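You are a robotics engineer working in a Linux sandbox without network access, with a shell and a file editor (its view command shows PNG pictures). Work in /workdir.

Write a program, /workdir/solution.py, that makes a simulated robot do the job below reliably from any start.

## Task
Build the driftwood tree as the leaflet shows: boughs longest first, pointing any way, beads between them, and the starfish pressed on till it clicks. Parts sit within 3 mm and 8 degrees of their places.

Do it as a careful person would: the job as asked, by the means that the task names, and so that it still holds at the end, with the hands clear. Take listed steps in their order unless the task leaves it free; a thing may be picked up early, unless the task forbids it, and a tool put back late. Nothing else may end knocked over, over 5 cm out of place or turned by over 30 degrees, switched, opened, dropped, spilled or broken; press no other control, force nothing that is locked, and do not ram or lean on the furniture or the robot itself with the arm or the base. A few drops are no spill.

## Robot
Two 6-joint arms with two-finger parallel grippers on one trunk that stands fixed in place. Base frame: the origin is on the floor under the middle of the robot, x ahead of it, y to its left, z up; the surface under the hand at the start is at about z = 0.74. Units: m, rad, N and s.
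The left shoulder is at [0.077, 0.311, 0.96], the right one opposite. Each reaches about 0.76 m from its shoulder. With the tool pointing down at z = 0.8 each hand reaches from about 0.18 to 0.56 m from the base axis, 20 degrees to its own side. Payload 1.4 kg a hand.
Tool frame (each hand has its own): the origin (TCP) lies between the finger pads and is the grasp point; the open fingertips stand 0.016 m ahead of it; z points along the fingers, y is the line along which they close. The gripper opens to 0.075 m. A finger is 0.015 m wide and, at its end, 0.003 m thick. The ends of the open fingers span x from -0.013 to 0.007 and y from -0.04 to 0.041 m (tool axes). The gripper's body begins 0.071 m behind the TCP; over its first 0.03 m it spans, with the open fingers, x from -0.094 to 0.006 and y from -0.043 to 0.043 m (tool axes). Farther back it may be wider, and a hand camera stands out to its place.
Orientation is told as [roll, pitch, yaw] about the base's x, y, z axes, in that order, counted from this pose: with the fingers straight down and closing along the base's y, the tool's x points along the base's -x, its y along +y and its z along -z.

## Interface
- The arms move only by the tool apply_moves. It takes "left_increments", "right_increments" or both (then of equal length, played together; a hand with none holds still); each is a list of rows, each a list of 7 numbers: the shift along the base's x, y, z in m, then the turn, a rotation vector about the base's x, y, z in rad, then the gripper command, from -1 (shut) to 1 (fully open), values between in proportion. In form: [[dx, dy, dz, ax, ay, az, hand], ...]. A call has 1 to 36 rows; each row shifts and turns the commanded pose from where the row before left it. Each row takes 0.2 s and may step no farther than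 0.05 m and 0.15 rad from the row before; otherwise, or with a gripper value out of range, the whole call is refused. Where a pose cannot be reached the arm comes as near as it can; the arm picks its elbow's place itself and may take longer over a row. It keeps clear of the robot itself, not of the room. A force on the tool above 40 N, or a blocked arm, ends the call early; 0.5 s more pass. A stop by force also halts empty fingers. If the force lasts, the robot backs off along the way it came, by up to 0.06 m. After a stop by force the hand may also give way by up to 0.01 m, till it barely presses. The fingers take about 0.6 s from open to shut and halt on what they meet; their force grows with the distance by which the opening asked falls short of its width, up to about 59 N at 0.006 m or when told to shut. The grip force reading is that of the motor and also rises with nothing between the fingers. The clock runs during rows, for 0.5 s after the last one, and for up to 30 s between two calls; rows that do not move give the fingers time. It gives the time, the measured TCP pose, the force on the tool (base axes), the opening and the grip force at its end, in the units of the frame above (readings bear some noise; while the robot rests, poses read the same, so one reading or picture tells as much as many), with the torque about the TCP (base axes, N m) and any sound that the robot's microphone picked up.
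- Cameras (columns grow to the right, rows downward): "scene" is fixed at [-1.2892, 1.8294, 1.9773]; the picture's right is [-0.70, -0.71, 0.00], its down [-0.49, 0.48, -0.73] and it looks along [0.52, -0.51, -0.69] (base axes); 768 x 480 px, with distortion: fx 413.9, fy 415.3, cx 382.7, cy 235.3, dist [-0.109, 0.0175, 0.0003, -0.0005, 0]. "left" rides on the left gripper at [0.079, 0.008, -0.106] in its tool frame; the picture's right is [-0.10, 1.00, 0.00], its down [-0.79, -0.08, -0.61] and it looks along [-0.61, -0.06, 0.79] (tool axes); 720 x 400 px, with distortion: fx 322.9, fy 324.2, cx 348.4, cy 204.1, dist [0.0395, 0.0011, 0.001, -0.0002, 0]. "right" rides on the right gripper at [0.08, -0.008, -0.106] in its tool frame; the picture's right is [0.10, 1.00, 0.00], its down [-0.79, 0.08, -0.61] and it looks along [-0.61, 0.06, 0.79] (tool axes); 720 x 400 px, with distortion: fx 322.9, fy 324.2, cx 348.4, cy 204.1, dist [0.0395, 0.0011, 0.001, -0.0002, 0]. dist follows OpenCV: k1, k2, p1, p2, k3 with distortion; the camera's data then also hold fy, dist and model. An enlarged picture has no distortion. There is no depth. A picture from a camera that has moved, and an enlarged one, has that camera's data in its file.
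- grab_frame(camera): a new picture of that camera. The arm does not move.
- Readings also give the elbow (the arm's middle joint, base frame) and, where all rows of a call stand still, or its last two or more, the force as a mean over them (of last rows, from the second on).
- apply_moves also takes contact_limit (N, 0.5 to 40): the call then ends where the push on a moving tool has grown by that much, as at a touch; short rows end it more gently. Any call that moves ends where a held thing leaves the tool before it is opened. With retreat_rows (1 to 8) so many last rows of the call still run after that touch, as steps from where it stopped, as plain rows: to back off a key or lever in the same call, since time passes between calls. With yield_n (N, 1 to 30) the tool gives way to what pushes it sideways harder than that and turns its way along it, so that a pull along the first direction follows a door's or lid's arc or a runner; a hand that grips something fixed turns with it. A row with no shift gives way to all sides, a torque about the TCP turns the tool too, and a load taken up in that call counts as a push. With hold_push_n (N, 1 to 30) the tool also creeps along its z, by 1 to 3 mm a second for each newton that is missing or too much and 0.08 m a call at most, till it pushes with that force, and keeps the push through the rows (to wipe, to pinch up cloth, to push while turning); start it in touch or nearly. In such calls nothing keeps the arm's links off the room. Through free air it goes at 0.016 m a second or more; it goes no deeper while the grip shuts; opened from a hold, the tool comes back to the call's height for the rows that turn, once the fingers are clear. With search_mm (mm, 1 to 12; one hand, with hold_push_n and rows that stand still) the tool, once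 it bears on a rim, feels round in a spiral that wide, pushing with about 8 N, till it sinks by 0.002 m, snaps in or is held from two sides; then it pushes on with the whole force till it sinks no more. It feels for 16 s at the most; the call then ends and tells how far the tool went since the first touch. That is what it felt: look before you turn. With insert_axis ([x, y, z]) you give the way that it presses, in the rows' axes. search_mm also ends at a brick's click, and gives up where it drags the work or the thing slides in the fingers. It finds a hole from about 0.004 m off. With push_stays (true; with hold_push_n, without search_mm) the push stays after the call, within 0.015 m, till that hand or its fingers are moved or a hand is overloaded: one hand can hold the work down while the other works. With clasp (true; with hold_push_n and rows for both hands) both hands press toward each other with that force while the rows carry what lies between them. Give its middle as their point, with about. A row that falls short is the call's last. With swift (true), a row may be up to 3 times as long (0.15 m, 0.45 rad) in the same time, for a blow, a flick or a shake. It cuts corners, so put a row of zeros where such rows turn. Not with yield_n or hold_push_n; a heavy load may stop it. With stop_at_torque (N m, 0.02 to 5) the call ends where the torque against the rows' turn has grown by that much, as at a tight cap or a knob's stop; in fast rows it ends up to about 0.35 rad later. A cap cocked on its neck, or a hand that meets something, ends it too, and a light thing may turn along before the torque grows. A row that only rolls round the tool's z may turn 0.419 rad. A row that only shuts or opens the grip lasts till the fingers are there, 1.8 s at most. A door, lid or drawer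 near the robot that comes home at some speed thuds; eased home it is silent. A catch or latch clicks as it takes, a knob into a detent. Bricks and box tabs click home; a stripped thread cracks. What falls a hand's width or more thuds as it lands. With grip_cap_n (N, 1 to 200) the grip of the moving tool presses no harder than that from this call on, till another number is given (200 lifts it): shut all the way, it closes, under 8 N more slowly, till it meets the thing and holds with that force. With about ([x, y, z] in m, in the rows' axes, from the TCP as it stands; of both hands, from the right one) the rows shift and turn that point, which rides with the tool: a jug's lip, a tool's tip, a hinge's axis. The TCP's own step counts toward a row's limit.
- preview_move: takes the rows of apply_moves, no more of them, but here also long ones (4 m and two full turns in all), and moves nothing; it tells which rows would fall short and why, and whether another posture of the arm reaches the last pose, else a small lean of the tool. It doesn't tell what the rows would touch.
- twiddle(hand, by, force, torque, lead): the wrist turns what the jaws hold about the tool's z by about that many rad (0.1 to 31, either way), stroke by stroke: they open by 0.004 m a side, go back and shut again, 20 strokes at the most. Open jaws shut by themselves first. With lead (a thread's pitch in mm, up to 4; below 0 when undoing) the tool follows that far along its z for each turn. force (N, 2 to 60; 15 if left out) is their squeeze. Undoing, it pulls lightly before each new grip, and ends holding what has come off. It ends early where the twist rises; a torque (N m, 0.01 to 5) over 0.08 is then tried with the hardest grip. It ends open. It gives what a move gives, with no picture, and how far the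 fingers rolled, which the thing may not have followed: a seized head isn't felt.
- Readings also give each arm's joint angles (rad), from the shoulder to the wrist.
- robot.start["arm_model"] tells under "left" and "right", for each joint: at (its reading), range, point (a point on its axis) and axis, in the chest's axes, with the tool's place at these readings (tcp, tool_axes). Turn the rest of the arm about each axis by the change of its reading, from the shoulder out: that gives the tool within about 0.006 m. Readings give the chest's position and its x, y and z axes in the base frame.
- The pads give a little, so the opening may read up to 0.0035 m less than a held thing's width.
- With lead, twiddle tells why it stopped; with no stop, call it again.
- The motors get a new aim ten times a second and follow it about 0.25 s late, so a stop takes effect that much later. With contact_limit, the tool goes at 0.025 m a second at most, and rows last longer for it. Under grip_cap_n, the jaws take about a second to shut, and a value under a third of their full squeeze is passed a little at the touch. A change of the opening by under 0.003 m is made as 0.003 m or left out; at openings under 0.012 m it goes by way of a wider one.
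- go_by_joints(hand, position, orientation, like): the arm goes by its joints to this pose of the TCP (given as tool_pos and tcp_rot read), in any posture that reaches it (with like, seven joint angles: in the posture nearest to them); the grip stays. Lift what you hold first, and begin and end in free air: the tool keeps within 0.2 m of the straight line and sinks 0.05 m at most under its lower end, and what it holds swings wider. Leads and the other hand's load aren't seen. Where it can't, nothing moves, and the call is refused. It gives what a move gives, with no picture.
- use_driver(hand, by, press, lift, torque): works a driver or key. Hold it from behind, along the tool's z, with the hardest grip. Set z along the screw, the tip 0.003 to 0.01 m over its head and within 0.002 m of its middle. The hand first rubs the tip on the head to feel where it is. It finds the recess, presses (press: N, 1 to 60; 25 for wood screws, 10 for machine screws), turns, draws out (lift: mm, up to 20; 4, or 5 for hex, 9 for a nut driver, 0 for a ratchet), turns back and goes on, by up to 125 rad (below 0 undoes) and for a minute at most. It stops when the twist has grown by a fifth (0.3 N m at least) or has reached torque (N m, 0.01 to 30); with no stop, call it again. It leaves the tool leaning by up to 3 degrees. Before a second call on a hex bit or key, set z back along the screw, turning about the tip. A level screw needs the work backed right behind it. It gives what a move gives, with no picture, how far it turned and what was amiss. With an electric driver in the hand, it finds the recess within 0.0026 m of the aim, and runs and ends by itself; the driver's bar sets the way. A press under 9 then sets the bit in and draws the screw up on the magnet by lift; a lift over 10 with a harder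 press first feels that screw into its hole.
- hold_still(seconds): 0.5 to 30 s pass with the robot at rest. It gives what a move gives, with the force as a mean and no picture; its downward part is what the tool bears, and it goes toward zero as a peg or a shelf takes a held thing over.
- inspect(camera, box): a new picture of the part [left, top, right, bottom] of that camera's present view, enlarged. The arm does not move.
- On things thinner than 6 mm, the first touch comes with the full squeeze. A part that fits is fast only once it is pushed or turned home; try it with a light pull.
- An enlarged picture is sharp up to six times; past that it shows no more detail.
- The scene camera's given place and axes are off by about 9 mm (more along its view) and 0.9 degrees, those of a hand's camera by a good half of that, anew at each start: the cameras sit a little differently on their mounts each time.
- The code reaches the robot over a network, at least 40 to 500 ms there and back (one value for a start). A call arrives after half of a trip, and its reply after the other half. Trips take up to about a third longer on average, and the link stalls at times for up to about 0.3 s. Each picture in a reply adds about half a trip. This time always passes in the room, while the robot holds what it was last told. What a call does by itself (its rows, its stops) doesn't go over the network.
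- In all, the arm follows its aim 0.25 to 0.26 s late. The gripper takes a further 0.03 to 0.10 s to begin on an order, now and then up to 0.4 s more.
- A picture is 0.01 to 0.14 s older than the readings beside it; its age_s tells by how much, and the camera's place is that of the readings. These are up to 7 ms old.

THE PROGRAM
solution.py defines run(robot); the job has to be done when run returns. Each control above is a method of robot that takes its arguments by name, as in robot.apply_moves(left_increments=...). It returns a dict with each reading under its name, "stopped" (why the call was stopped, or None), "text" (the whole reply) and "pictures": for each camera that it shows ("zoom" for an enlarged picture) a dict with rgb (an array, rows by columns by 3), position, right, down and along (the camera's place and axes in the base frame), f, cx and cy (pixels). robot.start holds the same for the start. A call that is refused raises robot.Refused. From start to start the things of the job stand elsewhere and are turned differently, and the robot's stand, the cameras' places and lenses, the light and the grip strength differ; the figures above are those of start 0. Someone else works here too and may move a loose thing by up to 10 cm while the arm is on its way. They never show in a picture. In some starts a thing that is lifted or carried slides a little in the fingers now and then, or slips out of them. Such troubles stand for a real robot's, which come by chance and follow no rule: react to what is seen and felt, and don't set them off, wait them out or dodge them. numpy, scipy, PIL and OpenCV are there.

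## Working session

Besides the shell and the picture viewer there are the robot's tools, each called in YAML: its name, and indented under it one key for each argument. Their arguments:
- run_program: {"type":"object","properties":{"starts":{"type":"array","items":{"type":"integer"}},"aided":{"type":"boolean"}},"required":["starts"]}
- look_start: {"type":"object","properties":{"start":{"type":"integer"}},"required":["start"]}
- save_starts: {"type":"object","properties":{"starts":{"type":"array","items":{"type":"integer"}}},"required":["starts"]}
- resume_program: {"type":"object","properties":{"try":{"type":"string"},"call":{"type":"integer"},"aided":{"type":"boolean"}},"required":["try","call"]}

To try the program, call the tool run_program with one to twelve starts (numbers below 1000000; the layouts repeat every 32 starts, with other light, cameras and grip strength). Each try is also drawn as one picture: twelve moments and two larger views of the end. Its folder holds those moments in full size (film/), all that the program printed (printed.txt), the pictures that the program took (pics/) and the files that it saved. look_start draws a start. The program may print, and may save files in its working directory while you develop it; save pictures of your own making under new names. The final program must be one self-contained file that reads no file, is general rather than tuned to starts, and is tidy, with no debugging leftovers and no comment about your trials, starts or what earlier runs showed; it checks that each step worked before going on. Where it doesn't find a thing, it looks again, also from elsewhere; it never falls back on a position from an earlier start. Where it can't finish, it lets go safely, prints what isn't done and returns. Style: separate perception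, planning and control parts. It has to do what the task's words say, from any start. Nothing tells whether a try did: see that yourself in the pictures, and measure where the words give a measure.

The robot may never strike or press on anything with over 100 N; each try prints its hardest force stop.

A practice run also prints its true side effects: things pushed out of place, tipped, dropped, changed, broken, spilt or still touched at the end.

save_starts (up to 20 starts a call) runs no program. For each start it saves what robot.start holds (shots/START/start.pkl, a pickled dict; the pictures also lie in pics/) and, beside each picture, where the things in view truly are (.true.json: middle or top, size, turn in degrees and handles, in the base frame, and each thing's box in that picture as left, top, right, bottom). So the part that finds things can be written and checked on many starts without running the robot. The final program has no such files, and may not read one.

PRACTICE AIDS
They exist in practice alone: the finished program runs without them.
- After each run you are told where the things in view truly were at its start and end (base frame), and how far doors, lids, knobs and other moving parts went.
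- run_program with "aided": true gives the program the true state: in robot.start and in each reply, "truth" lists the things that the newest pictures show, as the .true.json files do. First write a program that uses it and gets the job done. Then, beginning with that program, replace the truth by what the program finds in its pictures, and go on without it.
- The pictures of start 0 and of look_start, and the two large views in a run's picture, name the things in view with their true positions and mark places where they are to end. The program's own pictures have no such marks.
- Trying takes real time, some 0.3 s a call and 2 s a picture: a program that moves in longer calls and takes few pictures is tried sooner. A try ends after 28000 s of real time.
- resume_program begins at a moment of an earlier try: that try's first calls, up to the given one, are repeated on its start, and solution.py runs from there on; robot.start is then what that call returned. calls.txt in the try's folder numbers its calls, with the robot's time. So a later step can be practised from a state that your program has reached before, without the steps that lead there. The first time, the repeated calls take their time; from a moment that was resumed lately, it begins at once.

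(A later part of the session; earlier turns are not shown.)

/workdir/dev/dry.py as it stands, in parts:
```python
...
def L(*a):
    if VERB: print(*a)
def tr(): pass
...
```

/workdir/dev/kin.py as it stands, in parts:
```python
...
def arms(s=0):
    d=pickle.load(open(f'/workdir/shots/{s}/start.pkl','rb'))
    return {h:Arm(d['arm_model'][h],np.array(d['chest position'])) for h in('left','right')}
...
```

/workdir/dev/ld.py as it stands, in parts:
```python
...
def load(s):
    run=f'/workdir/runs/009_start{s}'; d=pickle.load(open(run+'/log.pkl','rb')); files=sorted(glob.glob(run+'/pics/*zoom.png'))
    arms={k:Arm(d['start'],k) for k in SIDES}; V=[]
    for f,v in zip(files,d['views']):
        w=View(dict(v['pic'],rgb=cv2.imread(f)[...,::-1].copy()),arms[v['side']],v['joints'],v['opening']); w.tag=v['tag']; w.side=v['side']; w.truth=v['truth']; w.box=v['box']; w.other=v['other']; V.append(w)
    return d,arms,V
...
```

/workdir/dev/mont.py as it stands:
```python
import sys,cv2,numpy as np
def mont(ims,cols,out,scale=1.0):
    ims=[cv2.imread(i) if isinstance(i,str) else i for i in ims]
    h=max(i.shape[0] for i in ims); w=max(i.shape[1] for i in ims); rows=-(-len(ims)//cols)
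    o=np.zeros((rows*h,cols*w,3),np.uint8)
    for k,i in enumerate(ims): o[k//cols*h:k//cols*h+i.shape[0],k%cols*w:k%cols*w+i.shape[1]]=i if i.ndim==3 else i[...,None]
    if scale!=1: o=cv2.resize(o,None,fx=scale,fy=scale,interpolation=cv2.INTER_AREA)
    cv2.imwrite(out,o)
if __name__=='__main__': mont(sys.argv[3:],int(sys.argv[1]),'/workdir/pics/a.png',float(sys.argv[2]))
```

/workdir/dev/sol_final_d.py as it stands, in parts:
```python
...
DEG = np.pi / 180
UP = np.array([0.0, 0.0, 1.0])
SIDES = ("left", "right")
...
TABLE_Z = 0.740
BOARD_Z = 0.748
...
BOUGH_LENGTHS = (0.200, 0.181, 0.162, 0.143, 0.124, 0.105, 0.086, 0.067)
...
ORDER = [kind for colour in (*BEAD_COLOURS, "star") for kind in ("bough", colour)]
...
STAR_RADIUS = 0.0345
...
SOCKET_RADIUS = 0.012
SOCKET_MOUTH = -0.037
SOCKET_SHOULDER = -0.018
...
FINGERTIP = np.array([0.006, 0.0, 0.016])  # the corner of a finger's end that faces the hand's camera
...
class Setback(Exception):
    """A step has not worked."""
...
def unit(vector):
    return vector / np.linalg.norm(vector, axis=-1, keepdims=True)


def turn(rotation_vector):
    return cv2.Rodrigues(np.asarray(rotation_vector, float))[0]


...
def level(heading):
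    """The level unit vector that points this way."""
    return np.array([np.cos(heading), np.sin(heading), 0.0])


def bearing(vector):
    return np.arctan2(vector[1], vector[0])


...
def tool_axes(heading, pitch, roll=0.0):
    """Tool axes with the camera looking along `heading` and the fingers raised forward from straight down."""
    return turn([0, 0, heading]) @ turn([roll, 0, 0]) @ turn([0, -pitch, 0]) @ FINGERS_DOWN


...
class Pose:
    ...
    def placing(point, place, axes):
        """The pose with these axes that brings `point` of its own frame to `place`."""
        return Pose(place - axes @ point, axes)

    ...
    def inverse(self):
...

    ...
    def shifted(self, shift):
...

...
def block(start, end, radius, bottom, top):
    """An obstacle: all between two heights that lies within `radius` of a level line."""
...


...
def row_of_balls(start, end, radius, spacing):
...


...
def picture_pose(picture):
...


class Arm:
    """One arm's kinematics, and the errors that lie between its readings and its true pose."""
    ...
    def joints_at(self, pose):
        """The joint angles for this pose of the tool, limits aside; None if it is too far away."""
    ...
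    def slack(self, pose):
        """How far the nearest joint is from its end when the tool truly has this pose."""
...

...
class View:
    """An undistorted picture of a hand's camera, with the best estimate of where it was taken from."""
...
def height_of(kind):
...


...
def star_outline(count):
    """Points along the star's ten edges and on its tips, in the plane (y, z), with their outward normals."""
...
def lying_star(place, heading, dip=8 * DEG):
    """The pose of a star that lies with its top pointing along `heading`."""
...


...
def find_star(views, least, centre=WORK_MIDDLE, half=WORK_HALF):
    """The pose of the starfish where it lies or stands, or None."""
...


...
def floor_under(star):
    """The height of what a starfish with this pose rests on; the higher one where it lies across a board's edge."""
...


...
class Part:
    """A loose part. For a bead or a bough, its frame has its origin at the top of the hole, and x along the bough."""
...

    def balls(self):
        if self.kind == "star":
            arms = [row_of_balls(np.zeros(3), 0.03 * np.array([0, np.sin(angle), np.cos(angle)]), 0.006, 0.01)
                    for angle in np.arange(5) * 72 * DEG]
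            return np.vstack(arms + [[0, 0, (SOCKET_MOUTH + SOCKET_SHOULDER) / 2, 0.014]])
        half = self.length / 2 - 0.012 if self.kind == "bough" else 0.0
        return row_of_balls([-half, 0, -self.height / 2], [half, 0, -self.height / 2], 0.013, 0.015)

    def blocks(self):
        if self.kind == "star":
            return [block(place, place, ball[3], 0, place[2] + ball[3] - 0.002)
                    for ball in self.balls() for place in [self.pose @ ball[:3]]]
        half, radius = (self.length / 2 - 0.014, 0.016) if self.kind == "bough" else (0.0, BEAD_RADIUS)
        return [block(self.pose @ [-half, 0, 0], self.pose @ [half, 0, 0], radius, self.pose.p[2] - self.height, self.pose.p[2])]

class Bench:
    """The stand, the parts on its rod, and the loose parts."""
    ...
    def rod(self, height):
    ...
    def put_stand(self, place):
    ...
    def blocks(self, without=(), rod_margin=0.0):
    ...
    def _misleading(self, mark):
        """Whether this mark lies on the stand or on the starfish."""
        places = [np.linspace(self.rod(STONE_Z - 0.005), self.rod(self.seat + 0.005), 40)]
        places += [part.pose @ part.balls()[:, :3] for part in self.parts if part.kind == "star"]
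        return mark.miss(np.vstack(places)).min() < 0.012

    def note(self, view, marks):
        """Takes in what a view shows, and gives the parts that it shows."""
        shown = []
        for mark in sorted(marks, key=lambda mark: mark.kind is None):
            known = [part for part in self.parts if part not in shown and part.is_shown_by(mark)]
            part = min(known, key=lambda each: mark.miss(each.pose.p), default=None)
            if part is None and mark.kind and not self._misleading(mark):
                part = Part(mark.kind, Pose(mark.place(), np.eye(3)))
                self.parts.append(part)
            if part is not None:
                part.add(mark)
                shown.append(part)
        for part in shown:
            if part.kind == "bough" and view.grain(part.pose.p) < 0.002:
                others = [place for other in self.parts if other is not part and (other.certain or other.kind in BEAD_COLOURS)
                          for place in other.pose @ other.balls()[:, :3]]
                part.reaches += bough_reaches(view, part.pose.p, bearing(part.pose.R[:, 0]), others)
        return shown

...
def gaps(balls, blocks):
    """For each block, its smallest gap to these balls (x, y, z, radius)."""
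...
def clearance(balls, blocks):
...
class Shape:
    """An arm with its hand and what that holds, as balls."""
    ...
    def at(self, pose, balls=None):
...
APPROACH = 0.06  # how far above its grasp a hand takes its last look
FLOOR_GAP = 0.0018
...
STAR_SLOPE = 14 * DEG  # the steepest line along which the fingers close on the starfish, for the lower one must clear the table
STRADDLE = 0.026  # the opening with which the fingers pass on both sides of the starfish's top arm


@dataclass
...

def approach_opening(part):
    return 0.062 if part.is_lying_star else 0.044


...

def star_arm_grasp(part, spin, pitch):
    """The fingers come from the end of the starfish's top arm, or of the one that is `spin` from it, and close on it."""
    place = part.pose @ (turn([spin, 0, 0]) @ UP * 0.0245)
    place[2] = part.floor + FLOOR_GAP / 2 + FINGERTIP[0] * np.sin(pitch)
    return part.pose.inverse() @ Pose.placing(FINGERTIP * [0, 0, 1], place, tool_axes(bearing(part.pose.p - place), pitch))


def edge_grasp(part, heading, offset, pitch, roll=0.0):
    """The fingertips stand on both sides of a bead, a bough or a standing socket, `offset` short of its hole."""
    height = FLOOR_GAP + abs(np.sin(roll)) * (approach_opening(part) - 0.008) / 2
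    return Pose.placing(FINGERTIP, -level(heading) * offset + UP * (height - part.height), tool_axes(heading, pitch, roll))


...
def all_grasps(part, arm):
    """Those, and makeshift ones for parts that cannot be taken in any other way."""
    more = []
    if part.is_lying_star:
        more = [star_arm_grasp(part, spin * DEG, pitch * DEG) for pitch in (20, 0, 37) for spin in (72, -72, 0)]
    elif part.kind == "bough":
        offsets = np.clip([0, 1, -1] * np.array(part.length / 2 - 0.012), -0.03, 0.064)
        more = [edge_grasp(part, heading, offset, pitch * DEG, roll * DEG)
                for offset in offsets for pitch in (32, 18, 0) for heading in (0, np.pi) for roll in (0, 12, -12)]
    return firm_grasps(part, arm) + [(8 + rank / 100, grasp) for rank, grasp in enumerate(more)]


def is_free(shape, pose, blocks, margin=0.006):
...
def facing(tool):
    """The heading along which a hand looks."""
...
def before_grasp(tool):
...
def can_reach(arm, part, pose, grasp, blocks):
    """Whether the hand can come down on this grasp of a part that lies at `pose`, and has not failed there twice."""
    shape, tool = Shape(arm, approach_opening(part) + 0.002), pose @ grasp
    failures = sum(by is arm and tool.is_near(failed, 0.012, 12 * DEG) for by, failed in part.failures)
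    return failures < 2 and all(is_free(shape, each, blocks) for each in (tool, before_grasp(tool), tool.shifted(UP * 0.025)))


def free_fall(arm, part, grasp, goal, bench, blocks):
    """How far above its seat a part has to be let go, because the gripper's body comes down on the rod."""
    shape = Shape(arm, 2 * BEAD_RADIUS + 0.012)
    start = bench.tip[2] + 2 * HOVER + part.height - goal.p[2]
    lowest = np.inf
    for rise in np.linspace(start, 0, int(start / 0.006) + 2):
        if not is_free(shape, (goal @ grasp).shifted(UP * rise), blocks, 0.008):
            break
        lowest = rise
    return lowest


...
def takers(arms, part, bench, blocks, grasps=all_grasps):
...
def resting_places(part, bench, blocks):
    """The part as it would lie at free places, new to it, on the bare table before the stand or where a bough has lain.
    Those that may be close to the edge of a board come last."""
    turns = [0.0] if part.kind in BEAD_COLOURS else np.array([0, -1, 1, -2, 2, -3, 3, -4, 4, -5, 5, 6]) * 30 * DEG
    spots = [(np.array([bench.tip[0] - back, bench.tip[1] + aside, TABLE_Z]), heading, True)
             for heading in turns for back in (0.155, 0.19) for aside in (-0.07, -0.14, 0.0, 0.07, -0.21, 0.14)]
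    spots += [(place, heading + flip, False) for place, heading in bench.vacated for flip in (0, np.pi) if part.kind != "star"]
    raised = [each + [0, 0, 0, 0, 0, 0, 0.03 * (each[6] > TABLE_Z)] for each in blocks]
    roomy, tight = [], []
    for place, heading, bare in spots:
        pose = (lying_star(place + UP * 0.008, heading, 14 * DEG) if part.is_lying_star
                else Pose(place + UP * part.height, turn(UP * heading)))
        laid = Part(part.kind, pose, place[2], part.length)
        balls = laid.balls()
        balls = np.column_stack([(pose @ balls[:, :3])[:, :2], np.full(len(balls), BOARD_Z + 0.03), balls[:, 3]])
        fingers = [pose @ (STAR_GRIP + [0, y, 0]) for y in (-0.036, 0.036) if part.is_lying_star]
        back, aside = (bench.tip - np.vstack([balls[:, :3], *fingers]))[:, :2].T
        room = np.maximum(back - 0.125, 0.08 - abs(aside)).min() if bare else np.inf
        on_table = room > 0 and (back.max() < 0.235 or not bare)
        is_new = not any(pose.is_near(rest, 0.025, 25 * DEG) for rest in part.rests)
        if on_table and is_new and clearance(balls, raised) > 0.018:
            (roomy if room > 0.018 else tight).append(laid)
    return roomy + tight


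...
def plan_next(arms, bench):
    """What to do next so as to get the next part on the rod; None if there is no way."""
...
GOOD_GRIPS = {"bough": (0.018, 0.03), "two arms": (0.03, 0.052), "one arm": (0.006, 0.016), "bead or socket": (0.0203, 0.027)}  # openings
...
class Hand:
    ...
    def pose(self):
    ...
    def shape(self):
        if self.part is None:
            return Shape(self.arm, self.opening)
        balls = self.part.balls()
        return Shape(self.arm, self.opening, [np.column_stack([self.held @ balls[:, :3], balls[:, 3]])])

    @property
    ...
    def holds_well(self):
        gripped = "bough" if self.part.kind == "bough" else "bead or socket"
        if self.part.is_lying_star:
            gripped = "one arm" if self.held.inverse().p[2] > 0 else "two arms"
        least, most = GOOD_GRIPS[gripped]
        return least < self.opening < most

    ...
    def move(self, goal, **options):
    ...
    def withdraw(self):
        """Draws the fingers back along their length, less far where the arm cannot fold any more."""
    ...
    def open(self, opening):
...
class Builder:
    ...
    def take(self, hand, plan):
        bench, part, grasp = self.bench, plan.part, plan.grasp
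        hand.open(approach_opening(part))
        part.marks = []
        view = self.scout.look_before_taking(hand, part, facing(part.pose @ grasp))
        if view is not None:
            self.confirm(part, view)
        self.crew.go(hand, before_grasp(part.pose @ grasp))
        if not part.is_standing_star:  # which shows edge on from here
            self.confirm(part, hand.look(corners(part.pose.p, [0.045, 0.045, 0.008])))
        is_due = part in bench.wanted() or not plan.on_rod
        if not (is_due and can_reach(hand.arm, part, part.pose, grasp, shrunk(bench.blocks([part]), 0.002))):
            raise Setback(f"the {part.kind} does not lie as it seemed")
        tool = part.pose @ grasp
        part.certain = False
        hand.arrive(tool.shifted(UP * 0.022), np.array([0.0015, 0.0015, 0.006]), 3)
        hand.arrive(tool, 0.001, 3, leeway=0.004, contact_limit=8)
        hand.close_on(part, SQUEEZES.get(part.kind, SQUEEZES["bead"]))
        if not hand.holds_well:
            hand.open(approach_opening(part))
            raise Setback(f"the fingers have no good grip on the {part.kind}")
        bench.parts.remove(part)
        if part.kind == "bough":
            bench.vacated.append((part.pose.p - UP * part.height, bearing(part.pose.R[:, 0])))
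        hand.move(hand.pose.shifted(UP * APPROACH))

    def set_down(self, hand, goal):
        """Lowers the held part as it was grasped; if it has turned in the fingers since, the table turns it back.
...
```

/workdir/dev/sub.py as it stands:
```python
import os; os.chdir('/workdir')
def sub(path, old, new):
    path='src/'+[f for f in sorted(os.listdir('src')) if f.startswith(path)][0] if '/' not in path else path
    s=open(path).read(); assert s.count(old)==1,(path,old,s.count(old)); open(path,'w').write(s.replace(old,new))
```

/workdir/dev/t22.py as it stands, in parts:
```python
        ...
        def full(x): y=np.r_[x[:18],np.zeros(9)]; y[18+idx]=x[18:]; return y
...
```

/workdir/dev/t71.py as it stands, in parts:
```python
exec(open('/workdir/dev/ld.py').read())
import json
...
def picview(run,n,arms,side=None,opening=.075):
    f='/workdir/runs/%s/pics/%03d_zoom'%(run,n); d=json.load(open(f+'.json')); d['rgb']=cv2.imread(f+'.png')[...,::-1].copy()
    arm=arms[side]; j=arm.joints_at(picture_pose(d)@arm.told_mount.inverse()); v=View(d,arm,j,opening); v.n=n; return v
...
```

```bash
cd /workdir && cat > dev/t80.py <<'EOF'
exec(open('/workdir/dev/ld.py').read())
import json,time
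def L(*a): pass
def picview(run,n,arms,side=None,opening=.075):
    f='/workdir/runs/%s/pics/%03d_zoom'%(run,n); d=json.load(open(f+'.json')); d['rgb']=cv2.imread(f+'.png')[...,::-1].copy()
    arm=arms[side]; j=arm.joints_at(picture_pose(d)@arm.told_mount.inverse()); v=View(d,arm,j,opening); v.n=n; return v
st=pickle.load(open('/workdir/shots/164/start.pkl','rb')); arms={s:Arm(st,s) for s in SIDES}; A=[arms['left'],arms['right']]
def tree164():
    b=Bench(); b.put_stand(np.array([.458,.095,0])); b.tip_certain=True
    H=[47,-26,-28,42,45,-25,-20,-26]
    for k in range(15):
        p=Part(ORDER[k],None,length=BOUGH_LENGTHS[k//2] if k%2==0 else .03); p.pose=Pose(b.rod(b.seat+p.height),turn(UP*H[k//2]*DEG)); b.tree.append(p)
    return b
if __name__=='__main__':
    for n in (584,586,588,591,593,595):
        for side in ('right',):
            v=picview('067_start164',n,arms,side,.062)
            s=find_star([v],.3,np.array([.38,.092,.754]),(.07,.07))
            print(n,v.camera.p, s and (s.p,s.R[:,2],s.R[:,0]))
    V=[picview('067_start164',n,arms,'right',.062) for n in (584,586,588)]
    s=find_star(V,.3,np.array([.38,.092,.754]),(.07,.07)); print(s.p,s.R, floor_under(s)); pickle.dump((s.p,s.R),open('/workdir/dev/s164.pkl','wb'))
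EOF
python3 dev/t80.py; P=runs/067_start164/pics; python3 dev/mont.py 3 0.55 $P/584_zoom.png $P/586_zoom.png $P/588_zoom.png $P/591_zoom.png $P/593_zoom.png $P/595_zoom.png
```

```text
584 [ 0.2794 -0.0772  0.8794] (array([0.3954, 0.0377, 0.7943]), array([0., 0., 1.]), array([-0.9709,  0.2395, -0.    ]))
586 [0.2523 0.0093 0.9052] (array([0.3703, 0.089 , 0.7634]), array([ 0.0952, -0.9896,  0.1081]), array([-0.4885,  0.0481,  0.8712]))
588 [ 0.3636 -0.1106  0.9008] (array([0.4281, 0.0549, 0.7803]), array([-0., -0.,  1.]), array([ 0.4037, -0.9149, -0.    ]))
591 [0.2337 0.1719 0.9435] (array([0.3859, 0.0708, 0.7656]), array([ 0.1187, -0.9843,  0.1305]), array([-0.6719,  0.0172,  0.7405]))Traceback (most recent call last):
  File "/workdir/dev/t80.py", line 17, in <module>
    v=picview('067_start164',n,arms,side,.062)
  File "/workdir/dev/t80.py", line 6, in picview
    arm=arms[side]; j=arm.joints_at(picture_pose(d)@arm.told_mount.inverse()); v=View(d,arm,j,opening); v.n=n; return v
                                                                                 ~~~~^^^^^^^^^^^^^^^^^
  File "/workdir/src/b_views.py", line 33, in __init__
    self.update()
    ~~~~~~~~~~~^^
  File "/workdir/src/b_views.py", line 36, in update
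    self.tool = self.arm.true_pose(self.reading, self.joints)
                ~~~~~~~~~~~~~~~~~~^^^^^^^^^^^^^^^^^^^^^^^^^^^
  File "/workdir/src/a_base.py", line 271, in true_pose
    return self.misplacement @ self._offset(reading, joints, self.offsets(joints))
                                                             ~~~~~~~~~~~~^^^^^^^^
  File "/workdir/src/a_base.py", line 258, in offsets
    pitch = np.pi - joints[1:4].sum()
                    ~~~~~~^^^^^
TypeError: 'NoneType' object is not subscriptable
```

View /workdir/pics/a.png

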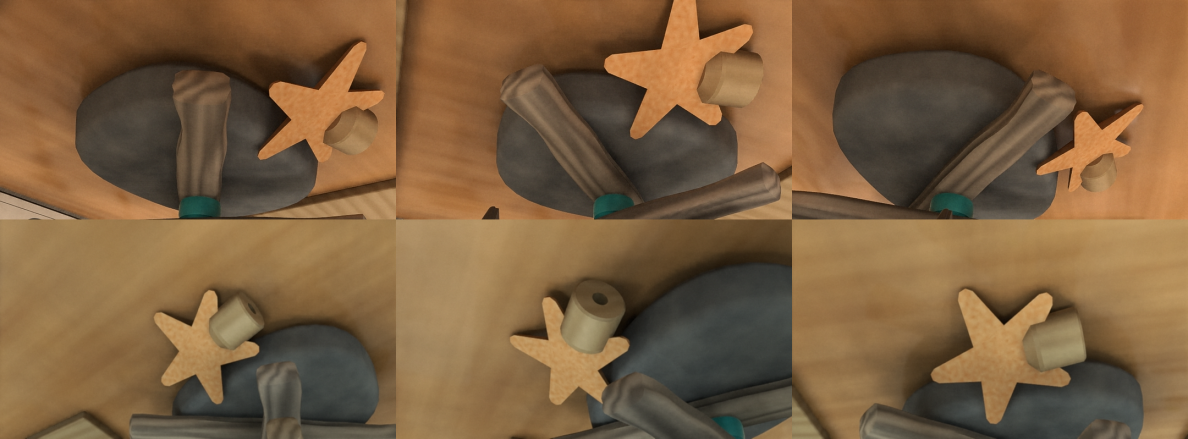

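```bash
cd /workdir && cat > dev/t81.py <<'EOF'
exec(open('/workdir/dev/t80.py').read().split("if __name__")[0])
V=[picview('067_start164',n,arms,s,.062) for n,s in ((591,'left'),(593,'left'),(595,'left'))]
s=find_star(V,.3,np.array([.38,.092,.754]),(.07,.07)); print(s.p,s.R, floor_under(s))
s=Pose(np.array([.38,.092,.754])+0.0*s.R[:,2],s.R)
print('arm tips',s@np.array([[0,np.sin(a),np.cos(a)] for a in np.arange(5)*72*DEG])*1,floor_under(s))
for a in np.arange(5)*72*DEG: print(s@(np.array([0,np.sin(a),np.cos(a)])*STAR_RADIUS))
pickle.dump((s.p,s.R),open('/workdir/dev/s164.pkl','wb'))
b=tree164()
for dz in (0,.004,.008):
  star=Part('star',s.shifted(UP*dz),floor_under(s.shifted(UP*dz))); b.parts=[star]; bl=b.blocks([star]); print('floor',star.floor)
  for arm in A:
    for k,(c,g) in enumerate(all_grasps(star,arm)):
        sh=Shape(arm,.064); t=star.pose@g
        r=[(arm.slack(x)/DEG,clearance(sh.at(x,sh.body),bl)*1e3,clearance(sh.at(x,sh.fingers),bl)*1e3) for x in (t,before_grasp(t),t.shifted(UP*.025))]
        m=np.min(r,0)
        if m[0]>0: print(arm.side,k,'%.1f'%c,'hd %.0f'%(facing(t)/DEG),m.round(0),np.argmin(gaps(sh.at(t,sh.body),bl)),np.argmin(gaps(sh.at(t,sh.fingers),bl)), can_reach(arm,star,star.pose,g,bl))
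EOF
python3 dev/t81.py; grep -n "STAR_STEEPEST\|STAR_SHOWN =\|STAR_PLAIN =\|STAR_GLIMPSED =" src/*.py | head; sed -n '/^def star_fits/,$p' src/b_wstar.py
```

```text
[0.3857 0.0709 0.7656] [[-0.6858 -0.7159  0.1309]
 [-0.0114 -0.1693 -0.9855]
 [ 0.7277 -0.6773  0.108 ]] 0.748
arm tips [[ 0.5109 -0.8935  0.862 ]
 [-0.2604 -0.3736  0.1432]
 [-0.1467  0.7897  0.2685]
 [ 0.6949  0.9888  1.0648]
 [ 1.1013 -0.0515  1.4316]] 0.74
[0.3845 0.058  0.7577]
[0.3579 0.0759 0.7329]
[0.3618 0.1161 0.7373]
[0.3909 0.1229 0.7647]
[0.4049 0.0871 0.7774]
floor 0.74
left 0 0.3 hd -81 [ 55. -12. -17.] 14 12 False
left 1 0.3 hd -77 [ 55. -18. -18.] 14 12 False
left 2 0.8 hd -73 [ 47. -22. -19.] 14 12 False
left 3 0.8 hd -85 [ 49.  -8. -17.] 16 12 False
left 4 1.3 hd -89 [ 43.  -0. -17.] 16 12 False
left 5 1.9 hd -92 [ 39.   1. -13.] 12 12 False
left 7 3.8 hd 93 [  3.   4. -13.] 12 4 False
left 9 4.6 hd 88 [ 13.  11. -12.] 12 4 False
left 11 5.4 hd -98 [ 35.  10. -14.] 12 12 False
left 12 6.2 hd -103 [ 29.  17. -13.] 12 12 False
left 14 8.0 hd 36 [ 42. -19. -19.] 14 8 False
left 17 8.0 hd 36 [ 41. -34. -15.] 18 4 False
left 20 8.1 hd 36 [33. -0. -1.] 14 8 False
right 8 3.8 hd 105 [ 23.  -9. -18.] 12 12 False
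right 10 4.6 hd 111 [ 40.  -9. -17.] 12 12 False
right 14 8.0 hd 36 [ 49. -19. -19.] 14 8 False
right 15 8.0 hd 98 [ 42. -33. -27.] 20 4 False
right 16 8.0 hd 169 [  1. -24. -20.] 16 4 False
right 18 8.1 hd 98 [  6. -20. -29.] 18 4 False
right 20 8.1 hd 36 [66. -0. -1.] 14 8 False
right 21 8.1 hd 98 [ 57. -19. -27.] 14 4 False
floor 0.748
left 0 0.3 hd -81 [ 55. -15. -13.] 16 12 False
left 1 0.3 hd -77 [ 53. -13. -13.] 14 10 False
left 2 0.8 hd -73 [ 45. -19. -16.] 14 10 False
left 3 0.8 hd -85 [ 49.  -6. -16.] 16 12 False
left 4 1.3 hd -89 [ 43.  -1. -17.] 16 12 False
left 5 1.9 hd -92 [ 39.   2. -17.] 18 12 False
left 7 3.8 hd 93 [  3.   7. -13.] 12 10 False
left 9 4.6 hd 88 [ 14.  16. -13.] 12 10 False
left 11 5.4 hd -98 [ 35.  12. -17.] 18 12 False
left 12 6.2 hd -103 [ 28.  24. -12.] 18 10 False
left 14 8.0 hd 36 [ 42. -17. -11.] 16 14 False
left 17 8.0 hd 36 [ 40. -36. -18.] 20 10 False
left 20 8.1 hd 36 [33.  3.  1.] 16 8 False
right 8 3.8 hd 105 [ 23.  -3. -12.] 12 10 False
right 10 4.6 hd 111 [ 40.  -8. -15.] 12 12 False
right 14 8.0 hd 36 [ 49. -17. -11.] 16 14 False
right 15 8.0 hd 98 [ 41. -36. -20.] 22 4 False
right 16 8.0 hd 169 [  1. -28. -20.] 18 4 False
right 18 8.1 hd 98 [  5. -20. -21.] 14 4 False
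right 20 8.1 hd 36 [66.  3.  1.] 16 8 False
right 21 8.1 hd 98 [ 57. -22. -20.] 16 4 False
floor 0.748
left 0 0.3 hd -81 [ 56. -16. -14.] 16 12 False
left 1 0.3 hd -77 [ 53. -13. -13.] 14 10 False
left 2 0.8 hd -73 [ 45. -19. -16.] 14 10 False
left 3 0.8 hd -85 [ 49.  -8. -16.] 16 12 False
left 4 1.3 hd -89 [ 44.  -3. -18.] 16 12 False
left 5 1.9 hd -92 [ 39.   1. -17.] 18 12 False
left 7 3.8 hd 93 [  3.   6. -12.] 12 12 False
left 9 4.6 hd 88 [ 13.  14. -13.] 12 10 False
left 11 5.4 hd -98 [ 35.  10. -16.] 18 12 False
left 12 6.2 hd -103 [ 29.  22. -14.] 18 12 False
left 14 8.0 hd 36 [ 42. -17. -11.] 16 14 False
left 17 8.0 hd 36 [ 40. -36. -18.] 20 10 False
left 20 8.1 hd 36 [33.  3.  1.] 16 8 False
right 8 3.8 hd 105 [ 22.  -4. -12.] 12 10 False
right 10 4.6 hd 111 [ 40.  -9. -16.] 12 12 False
right 14 8.0 hd 36 [ 49. -17. -11.] 16 14 False
right 15 8.0 hd 98 [ 41. -36. -20.] 22 4 False
right 16 8.0 hd 169 [  1. -28. -20.] 18 4 False
right 18 8.1 hd 98 [  5. -20. -21.] 14 4 False
right 20 8.1 hd 36 [66.  3.  1.] 16 8 False
right 21 8.1 hd 98 [ 57. -22. -20.] 16 4 False
src/b_wstar.py:3:STAR_SHOWN = 0.48  # the least score of a fit that is to be trusted
src/b_wstar.py:4:STAR_GLIMPSED = 0.41  # of one that is worth a closer look
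src/b_wstar.py:5:STAR_PLAIN = 0.54  # and of one that leaves no doubt
src/b_wstar.py:7:STAR_STEEPEST = np.sin(40 * DEG)  # of a star that lies
src/b_wstar.py:178:        return pose, score * (abs(pose.R[2, 2]) < STAR_STEEPEST)
def star_fits(views, hints):
    """Poses with their scores, fitted to the likeliest few hints, up to the first that is to be trusted."""
    tried = []
    for _, hint in sorted(hints, key=lambda scored: -scored[0]):
        if hint.p[0] > STAR_FARTHEST or len(tried) == 3 or any(np.linalg.norm(hint.p - other) < 0.02 for other in tried):
            continue
        tried.append(hint.p)
        clear = [view for view in views if Sheet.flat(view, hint.p, (0.04, 0.04), 0.005).seen.mean() > 0.85]
        if clear:
            fit = fit_for(hint, sorted(clear, key=lambda view: view.grain(hint.p))[:3])
            pose, score = fit.from_hint(hint)
            score -= fit.pallor(pose) / 2
            'L' in globals() and L('  hint %.2f' % _, hint.p, is_upright(hint), 'fit %.2f' % score, pose.p, pose.R[:, 2].round(2))  # DEV
            yield pose, score
            if score > STAR_SHOWN:
                return


def find_star(views, least, centre=WORK_MIDDLE, half=WORK_HALF):
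    """The pose of the starfish where it lies or stands, or None."""
    fits = [fit for hints in (lying_hints, standing_hints) for fit in star_fits(views, hints(views, centre, half))]
    pose, score = max(fits, key=lambda fit: fit[1], default=(None, 0))
    return pose if score > least else None


def find_upright_star(view, guess):
    """The pose of the starfish on the rod, sought near the pose `guess`; or None."""
    fit = StarFit([view])
    pose, score = max((fit.near(Pose(guess.p, turn(UP * swing * DEG) @ guess.R)) for swing in (0, -30, 30)), key=lambda result: result[1])
    'L' in globals() and L('  upright %.2f' % score, (pose.p - guess.p) * 1e3, pose.R[2, 2], bearing(pose.R[:, 0]) / DEG)  # DEV
    if score < STAR_SHOWN or not is_upright(pose):
        return None
    return Pose(view.on_plane(view.project(pose.p), guess.p, unit((pose.p - view.camera.p) * [1, 1, 0])), turn(UP * bearing(pose.R[:, 0])))
```

```bash
cd /workdir && cat > dev/t82.py <<'EOF'
exec(open('/workdir/dev/t80.py').read().split("if __name__")[0])
import sys
RODS=[(.458,.145),(.408,.195),(.508,.095),(.508,-.005),(.458,.095),(.558,.045),(.408,-.055),(.458,-.105)]
def tree(rod,n,rnd):
    b=Bench(); b.put_stand(np.array([*rod,0])); b.tip_certain=True
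    hs=[bearing(b.tip-a.shoulder) for a in A]
    for k in range(n):
        p=Part(ORDER[k],None,length=BOUGH_LENGTHS[k//2] if k%2==0 else .03); p.pose=Pose(b.rod(b.seat+p.height),turn(UP*(hs[rnd.integers(2)]+rnd.normal(0,.05)))); b.tree.append(p)
    b.vacated=[(np.array([rod[0]+dx,rod[1]+dy,BOARD_Z]),0.) for dx,dy in ((.02,-.33),(.07,-.22),(.08,-.28),(.1,-.16),(.02,.33),(.03,.21),(.07,.26),(.06,.15))][:(n+1)//2]
    return b
def case(seed,kind):
    rnd=np.random.default_rng(seed); rod=RODS[seed%len(RODS)]
    n=15 if kind=='star' else 2*rnd.integers(1,7)+(kind=='bead')
    b=tree(rod,n,rnd)
    while True:
        r=rnd.uniform(.075,.16); a=rnd.uniform(-np.pi,np.pi); pl=b.tip+level(a)*r; h=rnd.uniform(0,7)
        if kind=='star': p=Part('star',lying_star(np.array([*pl[:2],TABLE_Z+.008]),h,14*DEG),TABLE_Z)
        else:
            k=ORDER[n]; p=Part(k,Pose(np.array([*pl[:2],TABLE_Z+height_of(k)]),turn(UP*h)),TABLE_Z,BOUGH_LENGTHS[n//2] if k=='bough' else .03)
        B=p.balls(); W=p.pose@B[:,:3]
        if (np.linalg.norm((W-b.tip)[:,:2],axis=1)-B[:,3]).min()>.062: break
    p.certain=True; b.parts=[p]; b.wanted=lambda: [p]
    return b,p,r,a
if __name__=='__main__':
  kind=sys.argv[1]; res=collections.defaultdict(list)
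  for seed in eval(sys.argv[2]):
    b,p,r,a=case(seed,kind); t0=time.time(); pl=plan_next(A,b); tk=any(takers(A,p,b,b.blocks([p])))
    o='rod' if pl and pl.on_rod else 'relay' if pl else 'TAKER' if tk else 'NONE'
    res[('near' if r<.11 else 'far', 'front' if abs(a)>120*DEG else 'side' if abs(a)>60*DEG else 'back')].append(o)
  for k in sorted(res): print(kind,k,dict(collections.Counter(res[k])))
EOF
export OMP_NUM_THREADS=1; (time python3 dev/t82.py star "range(90)") > /tmp/a.txt 2>&1 & (python3 dev/t82.py bough "range(90)"; python3 dev/t82.py bead "range(90)") > /tmp/b.txt 2>&1; wait; cat /tmp/a.txt /tmp/b.txt
```

```text
star ('far', 'back') {'NONE': 12, 'relay': 4, 'rod': 1, 'TAKER': 1}
star ('far', 'front') {'relay': 16, 'rod': 5}
star ('far', 'side') {'relay': 25, 'rod': 5}
star ('near', 'back') {'NONE': 5, 'relay': 1}
star ('near', 'front') {'relay': 7, 'NONE': 1}
star ('near', 'side') {'relay': 7}

real	0m35.431s
user	0m34.053s
sys	0m0.860s
bough ('far', 'back') {'rod': 2, 'relay': 7, 'NONE': 4}
bough ('far', 'front') {'rod': 15, 'relay': 9}
bough ('far', 'side') {'rod': 20, 'relay': 6}
bough ('near', 'back') {'NONE': 7, 'rod': 3, 'relay': 1}
bough ('near', 'front') {'rod': 4, 'NONE': 2, 'relay': 3}
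bough ('near', 'side') {'rod': 4, 'relay': 2, 'NONE': 1}
bead ('far', 'back') {'rod': 8, 'NONE': 6}
bead ('far', 'front') {'rod': 25}
bead ('far', 'side') {'rod': 15, 'TAKER': 1}
bead ('near', 'back') {'NONE': 11, 'rod': 2}
bead ('near', 'front') {'NONE': 4, 'rod': 5, 'relay': 1}
bead ('near', 'side') {'rod': 9, 'relay': 2, 'NONE': 1}
```

```bash
cd /workdir && cat > dev/t83.py <<'EOF'
exec(open('/workdir/dev/t82.py').read().split("if __name__")[0])
def leaning(seed):
    rnd=np.random.default_rng(seed); b=tree(RODS[seed%len(RODS)],15,rnd)
    a=rnd.uniform(-np.pi,np.pi); tilt=rnd.uniform(20,45)*DEG; r=rnd.uniform(.07,.088)
    flat=lying_star(np.zeros(3),rnd.uniform(0,7),0); R=turn(level(a+np.pi/2)*tilt)@flat.R
    pts=np.vstack([np.insert(star_outline(0)[0],0,0,1)]+[[SOCKET_RADIUS*level(t)+UP*z for t in np.arange(12)*30*DEG] for z in (SOCKET_MOUTH,SOCKET_SHOULDER)])
    z=TABLE_Z+.001-(pts@R.T)[:,2].min(); pose=Pose(np.array([*(b.tip+level(a)*r)[:2],z]),R)
    p=Part('star',pose,floor_under(pose)); p.certain=True; b.parts=[p]; b.wanted=lambda:[p]
    return b,p,r,a
def arm2(part,spin,pitch,swing,rad):
    place,end=part.pose@np.outer([rad,STAR_RADIUS],turn([spin,0,0])@UP)
    place[2]=max(place[2]-.006,np.clip(end[2],TABLE_Z,part.floor)+FLOOR_GAP/2)+FINGERTIP[0]*np.sin(pitch)
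    return part.pose.inverse()@Pose.placing(FINGERTIP*[0,0,1],place,tool_axes(bearing(part.pose.p-place)+swing,pitch))
def reach(arm,part,g,bl,op):
    sh=Shape(arm,op+.002); t=part.pose@g
    return all(is_free(sh,e,bl) for e in (t,before_grasp(t),t.shifted(UP*.025)))
def fam(p):
    if p.kind=='star':
        return {(sp,pi,sw,rad,op):(arm2(p,sp*DEG,pi*DEG,sw*DEG,rad),op) for sp in (0,72,-72) for pi in (-15,0,20,37,43) for sw in (0,20,-20,40,-40,180) for rad in (.0245,) for op in (.062,.034)}
    if p.kind=='bough':
        h=p.length/2-.012
        return {(o,pi,hd,ro,op):(edge_grasp(p,hd*DEG,o*h,pi*DEG,ro*DEG),op) for o in (0,1,-1,.5,-.5) for pi in (42,32,18,0,-15) for hd in (0,180) for ro in (0,12,-12,25,-25) for op in (.044,)}
    return {(hd,pi,ro):(edge_grasp(p,hd*DEG,.001,pi*DEG,ro*DEG),.044) for hd in range(0,360,15) for pi in (42,30,15,0,-15) for ro in (0,20,-20)}
if __name__=='__main__':
  kind=sys.argv[1]; res=collections.defaultdict(list); W=[]
  for seed in eval(sys.argv[2]):
    b,p,r,a=leaning(seed) if kind=='lean' else case(seed,kind); bl=b.blocks([p])
    if any(takers(A,p,b,bl)): o='old'
    else:
        ok={k for k,(g,op) in fam(p).items() if any(reach(arm,p,g,bl,op) for arm in A)}; o='new' if ok else 'NONE'
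        if ok: W.append(ok)
    res[('near' if r<.11 else 'far', 'front' if abs(a)>120*DEG else 'side' if abs(a)>60*DEG else 'back')].append(o)
  for k in sorted(res): print(kind,k,dict(collections.Counter(res[k])))
  for i in range(len(next(iter(W[0])))): print('  by value',i,{v:sum(any(k[i]==v for k in ok) for ok in W) for v in sorted({k[i] for ok in W for k in ok})},len(W))
EOF
export OMP_NUM_THREADS=1; (python3 dev/t83.py star "range(200)"; python3 dev/t83.py lean "range(160)") > /tmp/a.txt 2>&1 & (python3 dev/t83.py bough "range(160)"; python3 dev/t83.py bead "range(160)") > /tmp/b.txt 2>&1; wait; cat /tmp/a.txt /tmp/b.txt
```

```text
Traceback (most recent call last):
  File "/workdir/dev/t83.py", line 1, in <module>
    exec(open('/workdir/dev/t82.py').read().split("if __name__")[0])
    ~~~~^^^^^^^^^^^^^^^^^^^^^^^^^^^^^^^^^^^^^^^^^^^^^^^^^^^^^^^^^^^^
  File "<string>", line 1
    exec(open('/workdir/dev/t80.py').read().split("
                                                  ^
SyntaxError: unterminated string literal (detected at line 1)
Traceback (most recent call last):
  File "/workdir/dev/t83.py", line 1, in <module>
    exec(open('/workdir/dev/t82.py').read().split("if __name__")[0])
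    ~~~~^^^^^^^^^^^^^^^^^^^^^^^^^^^^^^^^^^^^^^^^^^^^^^^^^^^^^^^^^^^^
  File "<string>", line 1
    exec(open('/workdir/dev/t80.py').read().split("
                                                  ^
SyntaxError: unterminated string literal (detected at line 1)
Traceback (most recent call last):
  File "/workdir/dev/t83.py", line 1, in <module>
    exec(open('/workdir/dev/t82.py').read().split("if __name__")[0])
    ~~~~^^^^^^^^^^^^^^^^^^^^^^^^^^^^^^^^^^^^^^^^^^^^^^^^^^^^^^^^^^^^
  File "<string>", line 1
    exec(open('/workdir/dev/t80.py').read().split("
                                                  ^
SyntaxError: unterminated string literal (detected at line 1)
Traceback (most recent call last):
  File "/workdir/dev/t83.py", line 1, in <module>
    exec(open('/workdir/dev/t82.py').read().split("if __name__")[0])
    ~~~~^^^^^^^^^^^^^^^^^^^^^^^^^^^^^^^^^^^^^^^^^^^^^^^^^^^^^^^^^^^^
  File "<string>", line 1
    exec(open('/workdir/dev/t80.py').read().split("
                                                  ^
SyntaxError: unterminated string literal (detected at line 1)
```

```bash
cd /workdir && sed -i '1s/.*/exec(open("\/workdir\/dev\/t82.py").read().rsplit("if __name__",1)[0])/' dev/t83.py
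export OMP_NUM_THREADS=1; (python3 dev/t83.py star "range(200)"; python3 dev/t83.py lean "range(160)") > /tmp/a.txt 2>&1 & (python3 dev/t83.py bough "range(160)"; python3 dev/t83.py bead "range(160)") > /tmp/b.txt 2>&1; wait; cat /tmp/a.txt /tmp/b.txt
```

```text
star ('far', 'back') {'new': 13, 'NONE': 17, 'old': 17}
star ('far', 'front') {'old': 40}
star ('far', 'side') {'old': 61}
star ('near', 'back') {'NONE': 9, 'new': 3, 'old': 3}
star ('near', 'front') {'old': 15, 'new': 3}
star ('near', 'side') {'old': 18, 'new': 1}
  by value 0 {-72: 10, 0: 8, 72: 8} 20
  by value 1 {-15: 2, 0: 2, 20: 3, 37: 13, 43: 19} 20
  by value 2 {-40: 7, -20: 6, 0: 3, 20: 5, 40: 12, 180: 4} 20
  by value 3 {0.0245: 20} 20
  by value 4 {0.034: 20, 0.062: 16} 20
lean ('near', 'back') {'new': 10, 'NONE': 41, 'old': 2}
lean ('near', 'front') {'old': 40, 'new': 18, 'NONE': 3}
lean ('near', 'side') {'old': 27, 'new': 17, 'NONE': 2}
  by value 0 {-72: 22, 0: 15, 72: 22} 45
  by value 1 {-15: 3, 0: 2, 37: 38, 43: 45} 45
  by value 2 {-40: 27, -20: 23, 0: 20, 20: 19, 40: 22, 180: 6} 45
  by value 3 {0.0245: 45} 45
  by value 4 {0.034: 41, 0.062: 41} 45
bough ('far', 'back') {'old': 18, 'NONE': 6, 'new': 5}
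bough ('far', 'front') {'old': 39, 'NONE': 1}
bough ('far', 'side') {'old': 42}
bough ('near', 'back') {'NONE': 6, 'old': 5, 'new': 5}
bough ('near', 'front') {'old': 11, 'NONE': 1, 'new': 3}
bough ('near', 'side') {'old': 14, 'new': 4}
  by value 0 {-1: 14, -0.5: 6, 0: 6, 0.5: 4, 1: 6} 17
  by value 1 {-15: 5, 0: 11, 18: 9, 32: 9, 42: 6} 17
  by value 2 {0: 11, 180: 9} 17
  by value 3 {-25: 8, -12: 6, 0: 3, 12: 6, 25: 10} 17
  by value 4 {0.044: 17} 17
bead ('far', 'back') {'old': 12, 'NONE': 7, 'new': 3}
bead ('far', 'front') {'old': 36}
bead ('far', 'side') {'old': 35}
bead ('near', 'back') {'NONE': 14, 'new': 6, 'old': 3}
bead ('near', 'front') {'new': 4, 'old': 11, 'NONE': 4}
bead ('near', 'side') {'old': 21, 'new': 3, 'NONE': 1}
  by value 0 {0: 1, 60: 2, 75: 1, 90: 2, 105: 2, 120: 1, 180: 2, 195: 3, 210: 2, 225: 4, 255: 2, 270: 3, 285: 2, 300: 3, 315: 2} 16
  by value 1 {-15: 9, 0: 3, 15: 5, 30: 2, 42: 6} 16
  by value 2 {-20: 7, 0: 1, 20: 12} 16
```

```bash
cd /workdir && cat > dev/c80.py <<'EOF'
exec(open('/workdir/dev/sub.py').read())
sub('f_','''def approach_opening(part):
    return 0.062 if part.is_lying_star else 0.044
''','''def gripped(part, grasp):
    """What the fingers close on."""
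    if part.is_lying_star:
        return "one arm" if grasp.p[2] > 0 else "two arms"
    return "bough" if part.kind == "bough" else "bead or socket"


def approach_opening(part, grasp):
    return OPENINGS[gripped(part, grasp)]
''')
sub('f_','''STRADDLE = 0.026  # the opening with which the fingers pass on both sides of the starfish's top arm
''','''STRADDLE = 0.026  # the opening with which the fingers pass on both sides of the starfish's top arm
OPENINGS = {"bough": 0.044, "two arms": 0.062, "one arm": 0.032, "bead or socket": 0.044}  # with which they come to take a part
''')
sub('f_','''def star_arm_grasp(part, spin, pitch):
    """The fingers come from the end of the starfish's top arm, or of the one that is `spin` from it, and close on it."""
    place = part.pose @ (turn([spin, 0, 0]) @ UP * 0.0245)
    place[2] = part.floor + FLOOR_GAP / 2 + FINGERTIP[0] * np.sin(pitch)
    return part.pose.inverse() @ Pose.placing(FINGERTIP * [0, 0, 1], place, tool_axes(bearing(part.pose.p - place), pitch))
''','''def star_arm_grasp(part, spin, pitch, swing):
    """The fingers close on the starfish's top arm, or on the one that is `spin` from it. With no `swing` they come from its end."""
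    place, end = part.pose @ np.outer([0.0245, STAR_RADIUS], turn([spin, 0, 0]) @ UP)
    place[2] = max(place[2] - 0.006, np.clip(end[2], TABLE_Z, part.floor) + FLOOR_GAP / 2) + FINGERTIP[0] * np.sin(pitch)
    return part.pose.inverse() @ Pose.placing(FINGERTIP * [0, 0, 1], place, tool_axes(bearing(part.pose.p - place) + swing, pitch))
''')
sub('f_','(approach_opening(part) - 0.008) / 2','(OPENINGS["bough"] - 0.008) / 2')
sub('f_','''        more = [star_arm_grasp(part, spin * DEG, pitch * DEG) for pitch in (20, 0, 37) for spin in (72, -72, 0)]
''','''        more = [star_arm_grasp(part, spin * DEG, pitch * DEG, swing * DEG)
                for swing in (0, 14, -14, 28, -28) for pitch in (20, 0, 37, 43) for spin in (72, -72, 0)]
''')
sub('f_','Shape(arm, approach_opening(part) + 0.002)','Shape(arm, approach_opening(part, grasp) + 0.002)')
sub('f_','''def free_fall(''','''def way_out(part, bench):
    """The level shift after which a part can be lifted past the boughs on the rod."""
    blocks, away = bench.blocks(without=bench.parts), unit((part.pose.p - bench.tip) * [1, 1, 0])
    for back in np.linspace(0, 0.06, 5):
        lifted = [part.balls(part.pose.shifted(away * back + UP * rise)) for rise in np.linspace(0.02, APPROACH, 5)]
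        if clearance(np.vstack(lifted), blocks) > 0:
            break
    return away * back


def free_fall(''')
sub('f_','''        balls = laid.balls()
        balls = np.column_stack([(pose @ balls[:, :3])[:, :2], np.full(len(balls), BOARD_Z + 0.03), balls[:, 3]])
''','''        balls = laid.balls(pose) * [1, 1, 0, 1] + [0, 0, BOARD_Z + 0.03, 0]
''')
sub('d_','''    def balls(self):
        if self.kind == "star":
            arms = [row_of_balls(np.zeros(3), 0.03 * np.array([0, np.sin(angle), np.cos(angle)]), 0.006, 0.01)
                    for angle in np.arange(5) * 72 * DEG]
            return np.vstack(arms + [[0, 0, (SOCKET_MOUTH + SOCKET_SHOULDER) / 2, 0.014]])
        half = self.length / 2 - 0.012 if self.kind == "bough" else 0.0
        return row_of_balls([-half, 0, -self.height / 2], [half, 0, -self.height / 2], 0.013, 0.015)

    def blocks(self):
        if self.kind == "star":
            return [block(place, place, ball[3], 0, place[2] + ball[3] - 0.002)
                    for ball in self.balls() for place in [self.pose @ ball[:3]]]
''','''    def balls(self, pose):
        """Balls that fill the part when it has this pose."""
        if self.kind == "star":
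            arms = [row_of_balls(pose.p, pose @ (0.03 * np.array([0, np.sin(angle), np.cos(angle)])), 0.006, 0.01)
                    for angle in np.arange(5) * 72 * DEG]
            return np.vstack(arms + [[*(pose @ (UP * (SOCKET_MOUTH + SOCKET_SHOULDER) / 2)), 0.014]])
        half = self.length / 2 - 0.012 if self.kind == "bough" else 0.0
        return row_of_balls(pose @ [-half, 0, -self.height / 2], pose @ [half, 0, -self.height / 2], 0.013, 0.015)

    def blocks(self):
        if self.kind == "star":
            return [block(ball, ball, ball[3], 0, ball[2] + ball[3] - 0.002) for ball in self.balls(self.pose)]
''')
sub('d_','part.pose @ part.balls()[:, :3] for','part.balls(part.pose)[:, :3] for')
sub('d_','other.pose @ other.balls()[:, :3]]','other.balls(other.pose)[:, :3]]')
sub('g_','''        if self.part is None:
            return Shape(self.arm, self.opening)
        balls = self.part.balls()
        return Shape(self.arm, self.opening, [np.column_stack([self.held @ balls[:, :3], balls[:, 3]])])
''','''        return Shape(self.arm, self.opening, [self.part.balls(self.held)] if self.part else [])
''')
sub('g_','''        gripped = "bough" if self.part.kind == "bough" else "bead or socket"
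        if self.part.is_lying_star:
            gripped = "one arm" if self.held.inverse().p[2] > 0 else "two arms"
        least, most = GOOD_GRIPS[gripped]
''','''        least, most = GOOD_GRIPS[gripped(self.part, self.grasp)]
''')
sub('i_','''        hand.open(approach_opening(part))
        part.marks = []''','''        hand.open(approach_opening(part, grasp))
        part.marks = []''')
sub('i_','''            hand.open(approach_opening(part))
            raise Setback(f"the fingers''','''            hand.open(approach_opening(part, grasp))
            raise Setback(f"the fingers''')
sub('i_','''        hand.move(hand.pose.shifted(UP * APPROACH))

    def set_down''','''        shift = way_out(part, bench)
        if shift.any():
            L('way out', shift)  # DEV
            part.pose = part.pose.shifted(shift)
            hand.move(hand.pose.shifted(shift + UP * 0.01), contact_limit=12)
        hand.move(hand.pose.shifted(UP * APPROACH))

    def set_down''')
sub('i_','''        hand.open(approach_opening(part))
        hand.move(before_grasp''','''        hand.open(approach_opening(part, hand.grasp))
        hand.move(before_grasp''')
sub('i_','''        hand.open(approach_opening(part))
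        hand.withdraw()''','''        hand.open(approach_opening(part, hand.grasp))
        hand.withdraw()''')
EOF
python3 dev/c80.py; grep -n "balls()\|approach_opening(part)" src/*.py dev/dry.py dev/p1.py dev/t82.py
```

```text
dev/dry.py:71:    q=replace(part,pose=pose); balls=q.balls(); balls=np.column_stack([(pose@balls[:,:3])[:,:2],np.full(len(balls),.755),balls[:,3]])
dev/t82.py:20:        B=p.balls(); W=p.pose@B[:,:3]
```

```bash
cd /workdir && cat > dev/c81.py <<'EOF'
exec(open('/workdir/dev/sub.py').read())
sub('f_','''    blocks, away = bench.blocks(without=bench.parts), unit((part.pose.p - bench.tip) * [1, 1, 0])
    for back in np.linspace(0, 0.06, 5):
        lifted = [part.balls(part.pose.shifted(away * back + UP * rise)) for rise in np.linspace(0.02, APPROACH, 5)]
        if clearance(np.vstack(lifted), blocks) > 0:
            break
''','''    blocks, away = [each for other in bench.tree for each in other.blocks()], unit((part.pose.p - bench.tip) * [1, 1, 0])
    for back in np.linspace(0, 0.06, 5):
        lifted = [part.balls(part.pose.shifted(away * back + UP * rise)) for rise in np.linspace(0.01, APPROACH, 6)]
        if not blocks or clearance(np.vstack(lifted), blocks) > 0:
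            break
''')
EOF
python3 dev/c81.py
sed -i 's/balls=q.balls(); balls=np.column_stack(\[(pose@balls\[:,:3\])\[:,:2\]/balls=q.balls(pose); balls=np.column_stack([balls[:,:2]/' dev/dry.py
sed -i "s/^    if VERB: print(\*a)/    if a[0]=='way out': LOG.append('WAYOUT')\n    if VERB: print(*a)/" dev/dry.py
sed -i 's/B=p.balls(); W=p.pose@B\[:,:3\]/B=p.balls(p.pose); W=B[:,:3]/' dev/t82.py
cat > dev/t84.py <<'EOF'
exec(open("/workdir/dev/t83.py").read().rsplit("if __name__",1)[0])
kind=sys.argv[1]; res=collections.defaultdict(list); T=[]
for seed in eval(sys.argv[2]):
    b,p,r,a=leaning(seed) if kind=='lean' else case(seed,kind); t0=time.time(); pl=plan_next(A,b); T.append(time.time()-t0); tk=any(takers(A,p,b,b.blocks([p])))
    o='rod' if pl and pl.on_rod else 'relay' if pl else 'TAKER' if tk else 'NONE'
    if pl and way_out(p,b).any(): o+='+out'
    res[('near' if r<.11 else 'far', 'front' if abs(a)>120*DEG else 'side' if abs(a)>60*DEG else 'back')].append(o)
for k in sorted(res): print(kind,k,dict(collections.Counter(res[k])))
print('time max %.1f mean %.1f'%(max(T),np.mean(T)))
EOF
export OMP_NUM_THREADS=1; (python3 dev/t84.py star "range(160)"; python3 dev/t84.py bead "range(60)") > /tmp/a.txt 2>&1 & (python3 dev/t84.py lean "range(160)";python3 dev/t84.py bough "range(100)") > /tmp/b.txt 2>&1; wait; cat /tmp/a.txt /tmp/b.txt
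```

```text
star ('far', 'back') {'relay+out': 4, 'NONE': 16, 'relay': 14, 'rod': 1}
star ('far', 'front') {'relay': 24, 'rod': 6, 'relay+out': 4}
star ('far', 'side') {'relay': 41, 'rod': 7}
star ('near', 'back') {'NONE': 9, 'relay': 3}
star ('near', 'front') {'relay': 8, 'relay+out': 7}
star ('near', 'side') {'relay': 14, 'TAKER': 1, 'relay+out': 1}
time max 2.0 mean 0.4
bead ('far', 'back') {'rod': 6, 'NONE': 2}
bead ('far', 'front') {'rod': 19}
bead ('far', 'side') {'rod': 11, 'TAKER': 1}
bead ('near', 'back') {'NONE': 7, 'rod': 2}
bead ('near', 'front') {'NONE': 3, 'rod': 2, 'rod+out': 1, 'relay': 1}
bead ('near', 'side') {'rod': 3, 'relay': 1, 'NONE': 1}
time max 1.5 mean 0.1
lean ('near', 'back') {'TAKER': 6, 'NONE': 44, 'relay+out': 1, 'relay': 2}
lean ('near', 'front') {'TAKER': 15, 'relay+out': 25, 'NONE': 7, 'rod': 4, 'rod+out': 7, 'relay': 3}
lean ('near', 'side') {'relay': 17, 'rod': 8, 'relay+out': 12, 'rod+out': 1, 'NONE': 3, 'TAKER': 5}
time max 2.0 mean 0.4
bough ('far', 'back') {'rod': 2, 'relay+out': 3, 'relay': 5, 'NONE': 5}
bough ('far', 'front') {'rod': 14, 'relay': 9, 'rod+out': 3}
bough ('far', 'side') {'rod': 20, 'relay': 6, 'rod+out': 1}
bough ('near', 'back') {'NONE': 8, 'rod+out': 3, 'relay+out': 1}
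bough ('near', 'front') {'rod+out': 3, 'NONE': 3, 'relay+out': 2, 'rod': 1, 'relay': 1}
bough ('near', 'side') {'rod': 3, 'relay': 2, 'NONE': 3, 'rod+out': 2}
time max 22.1 mean 1.6
```

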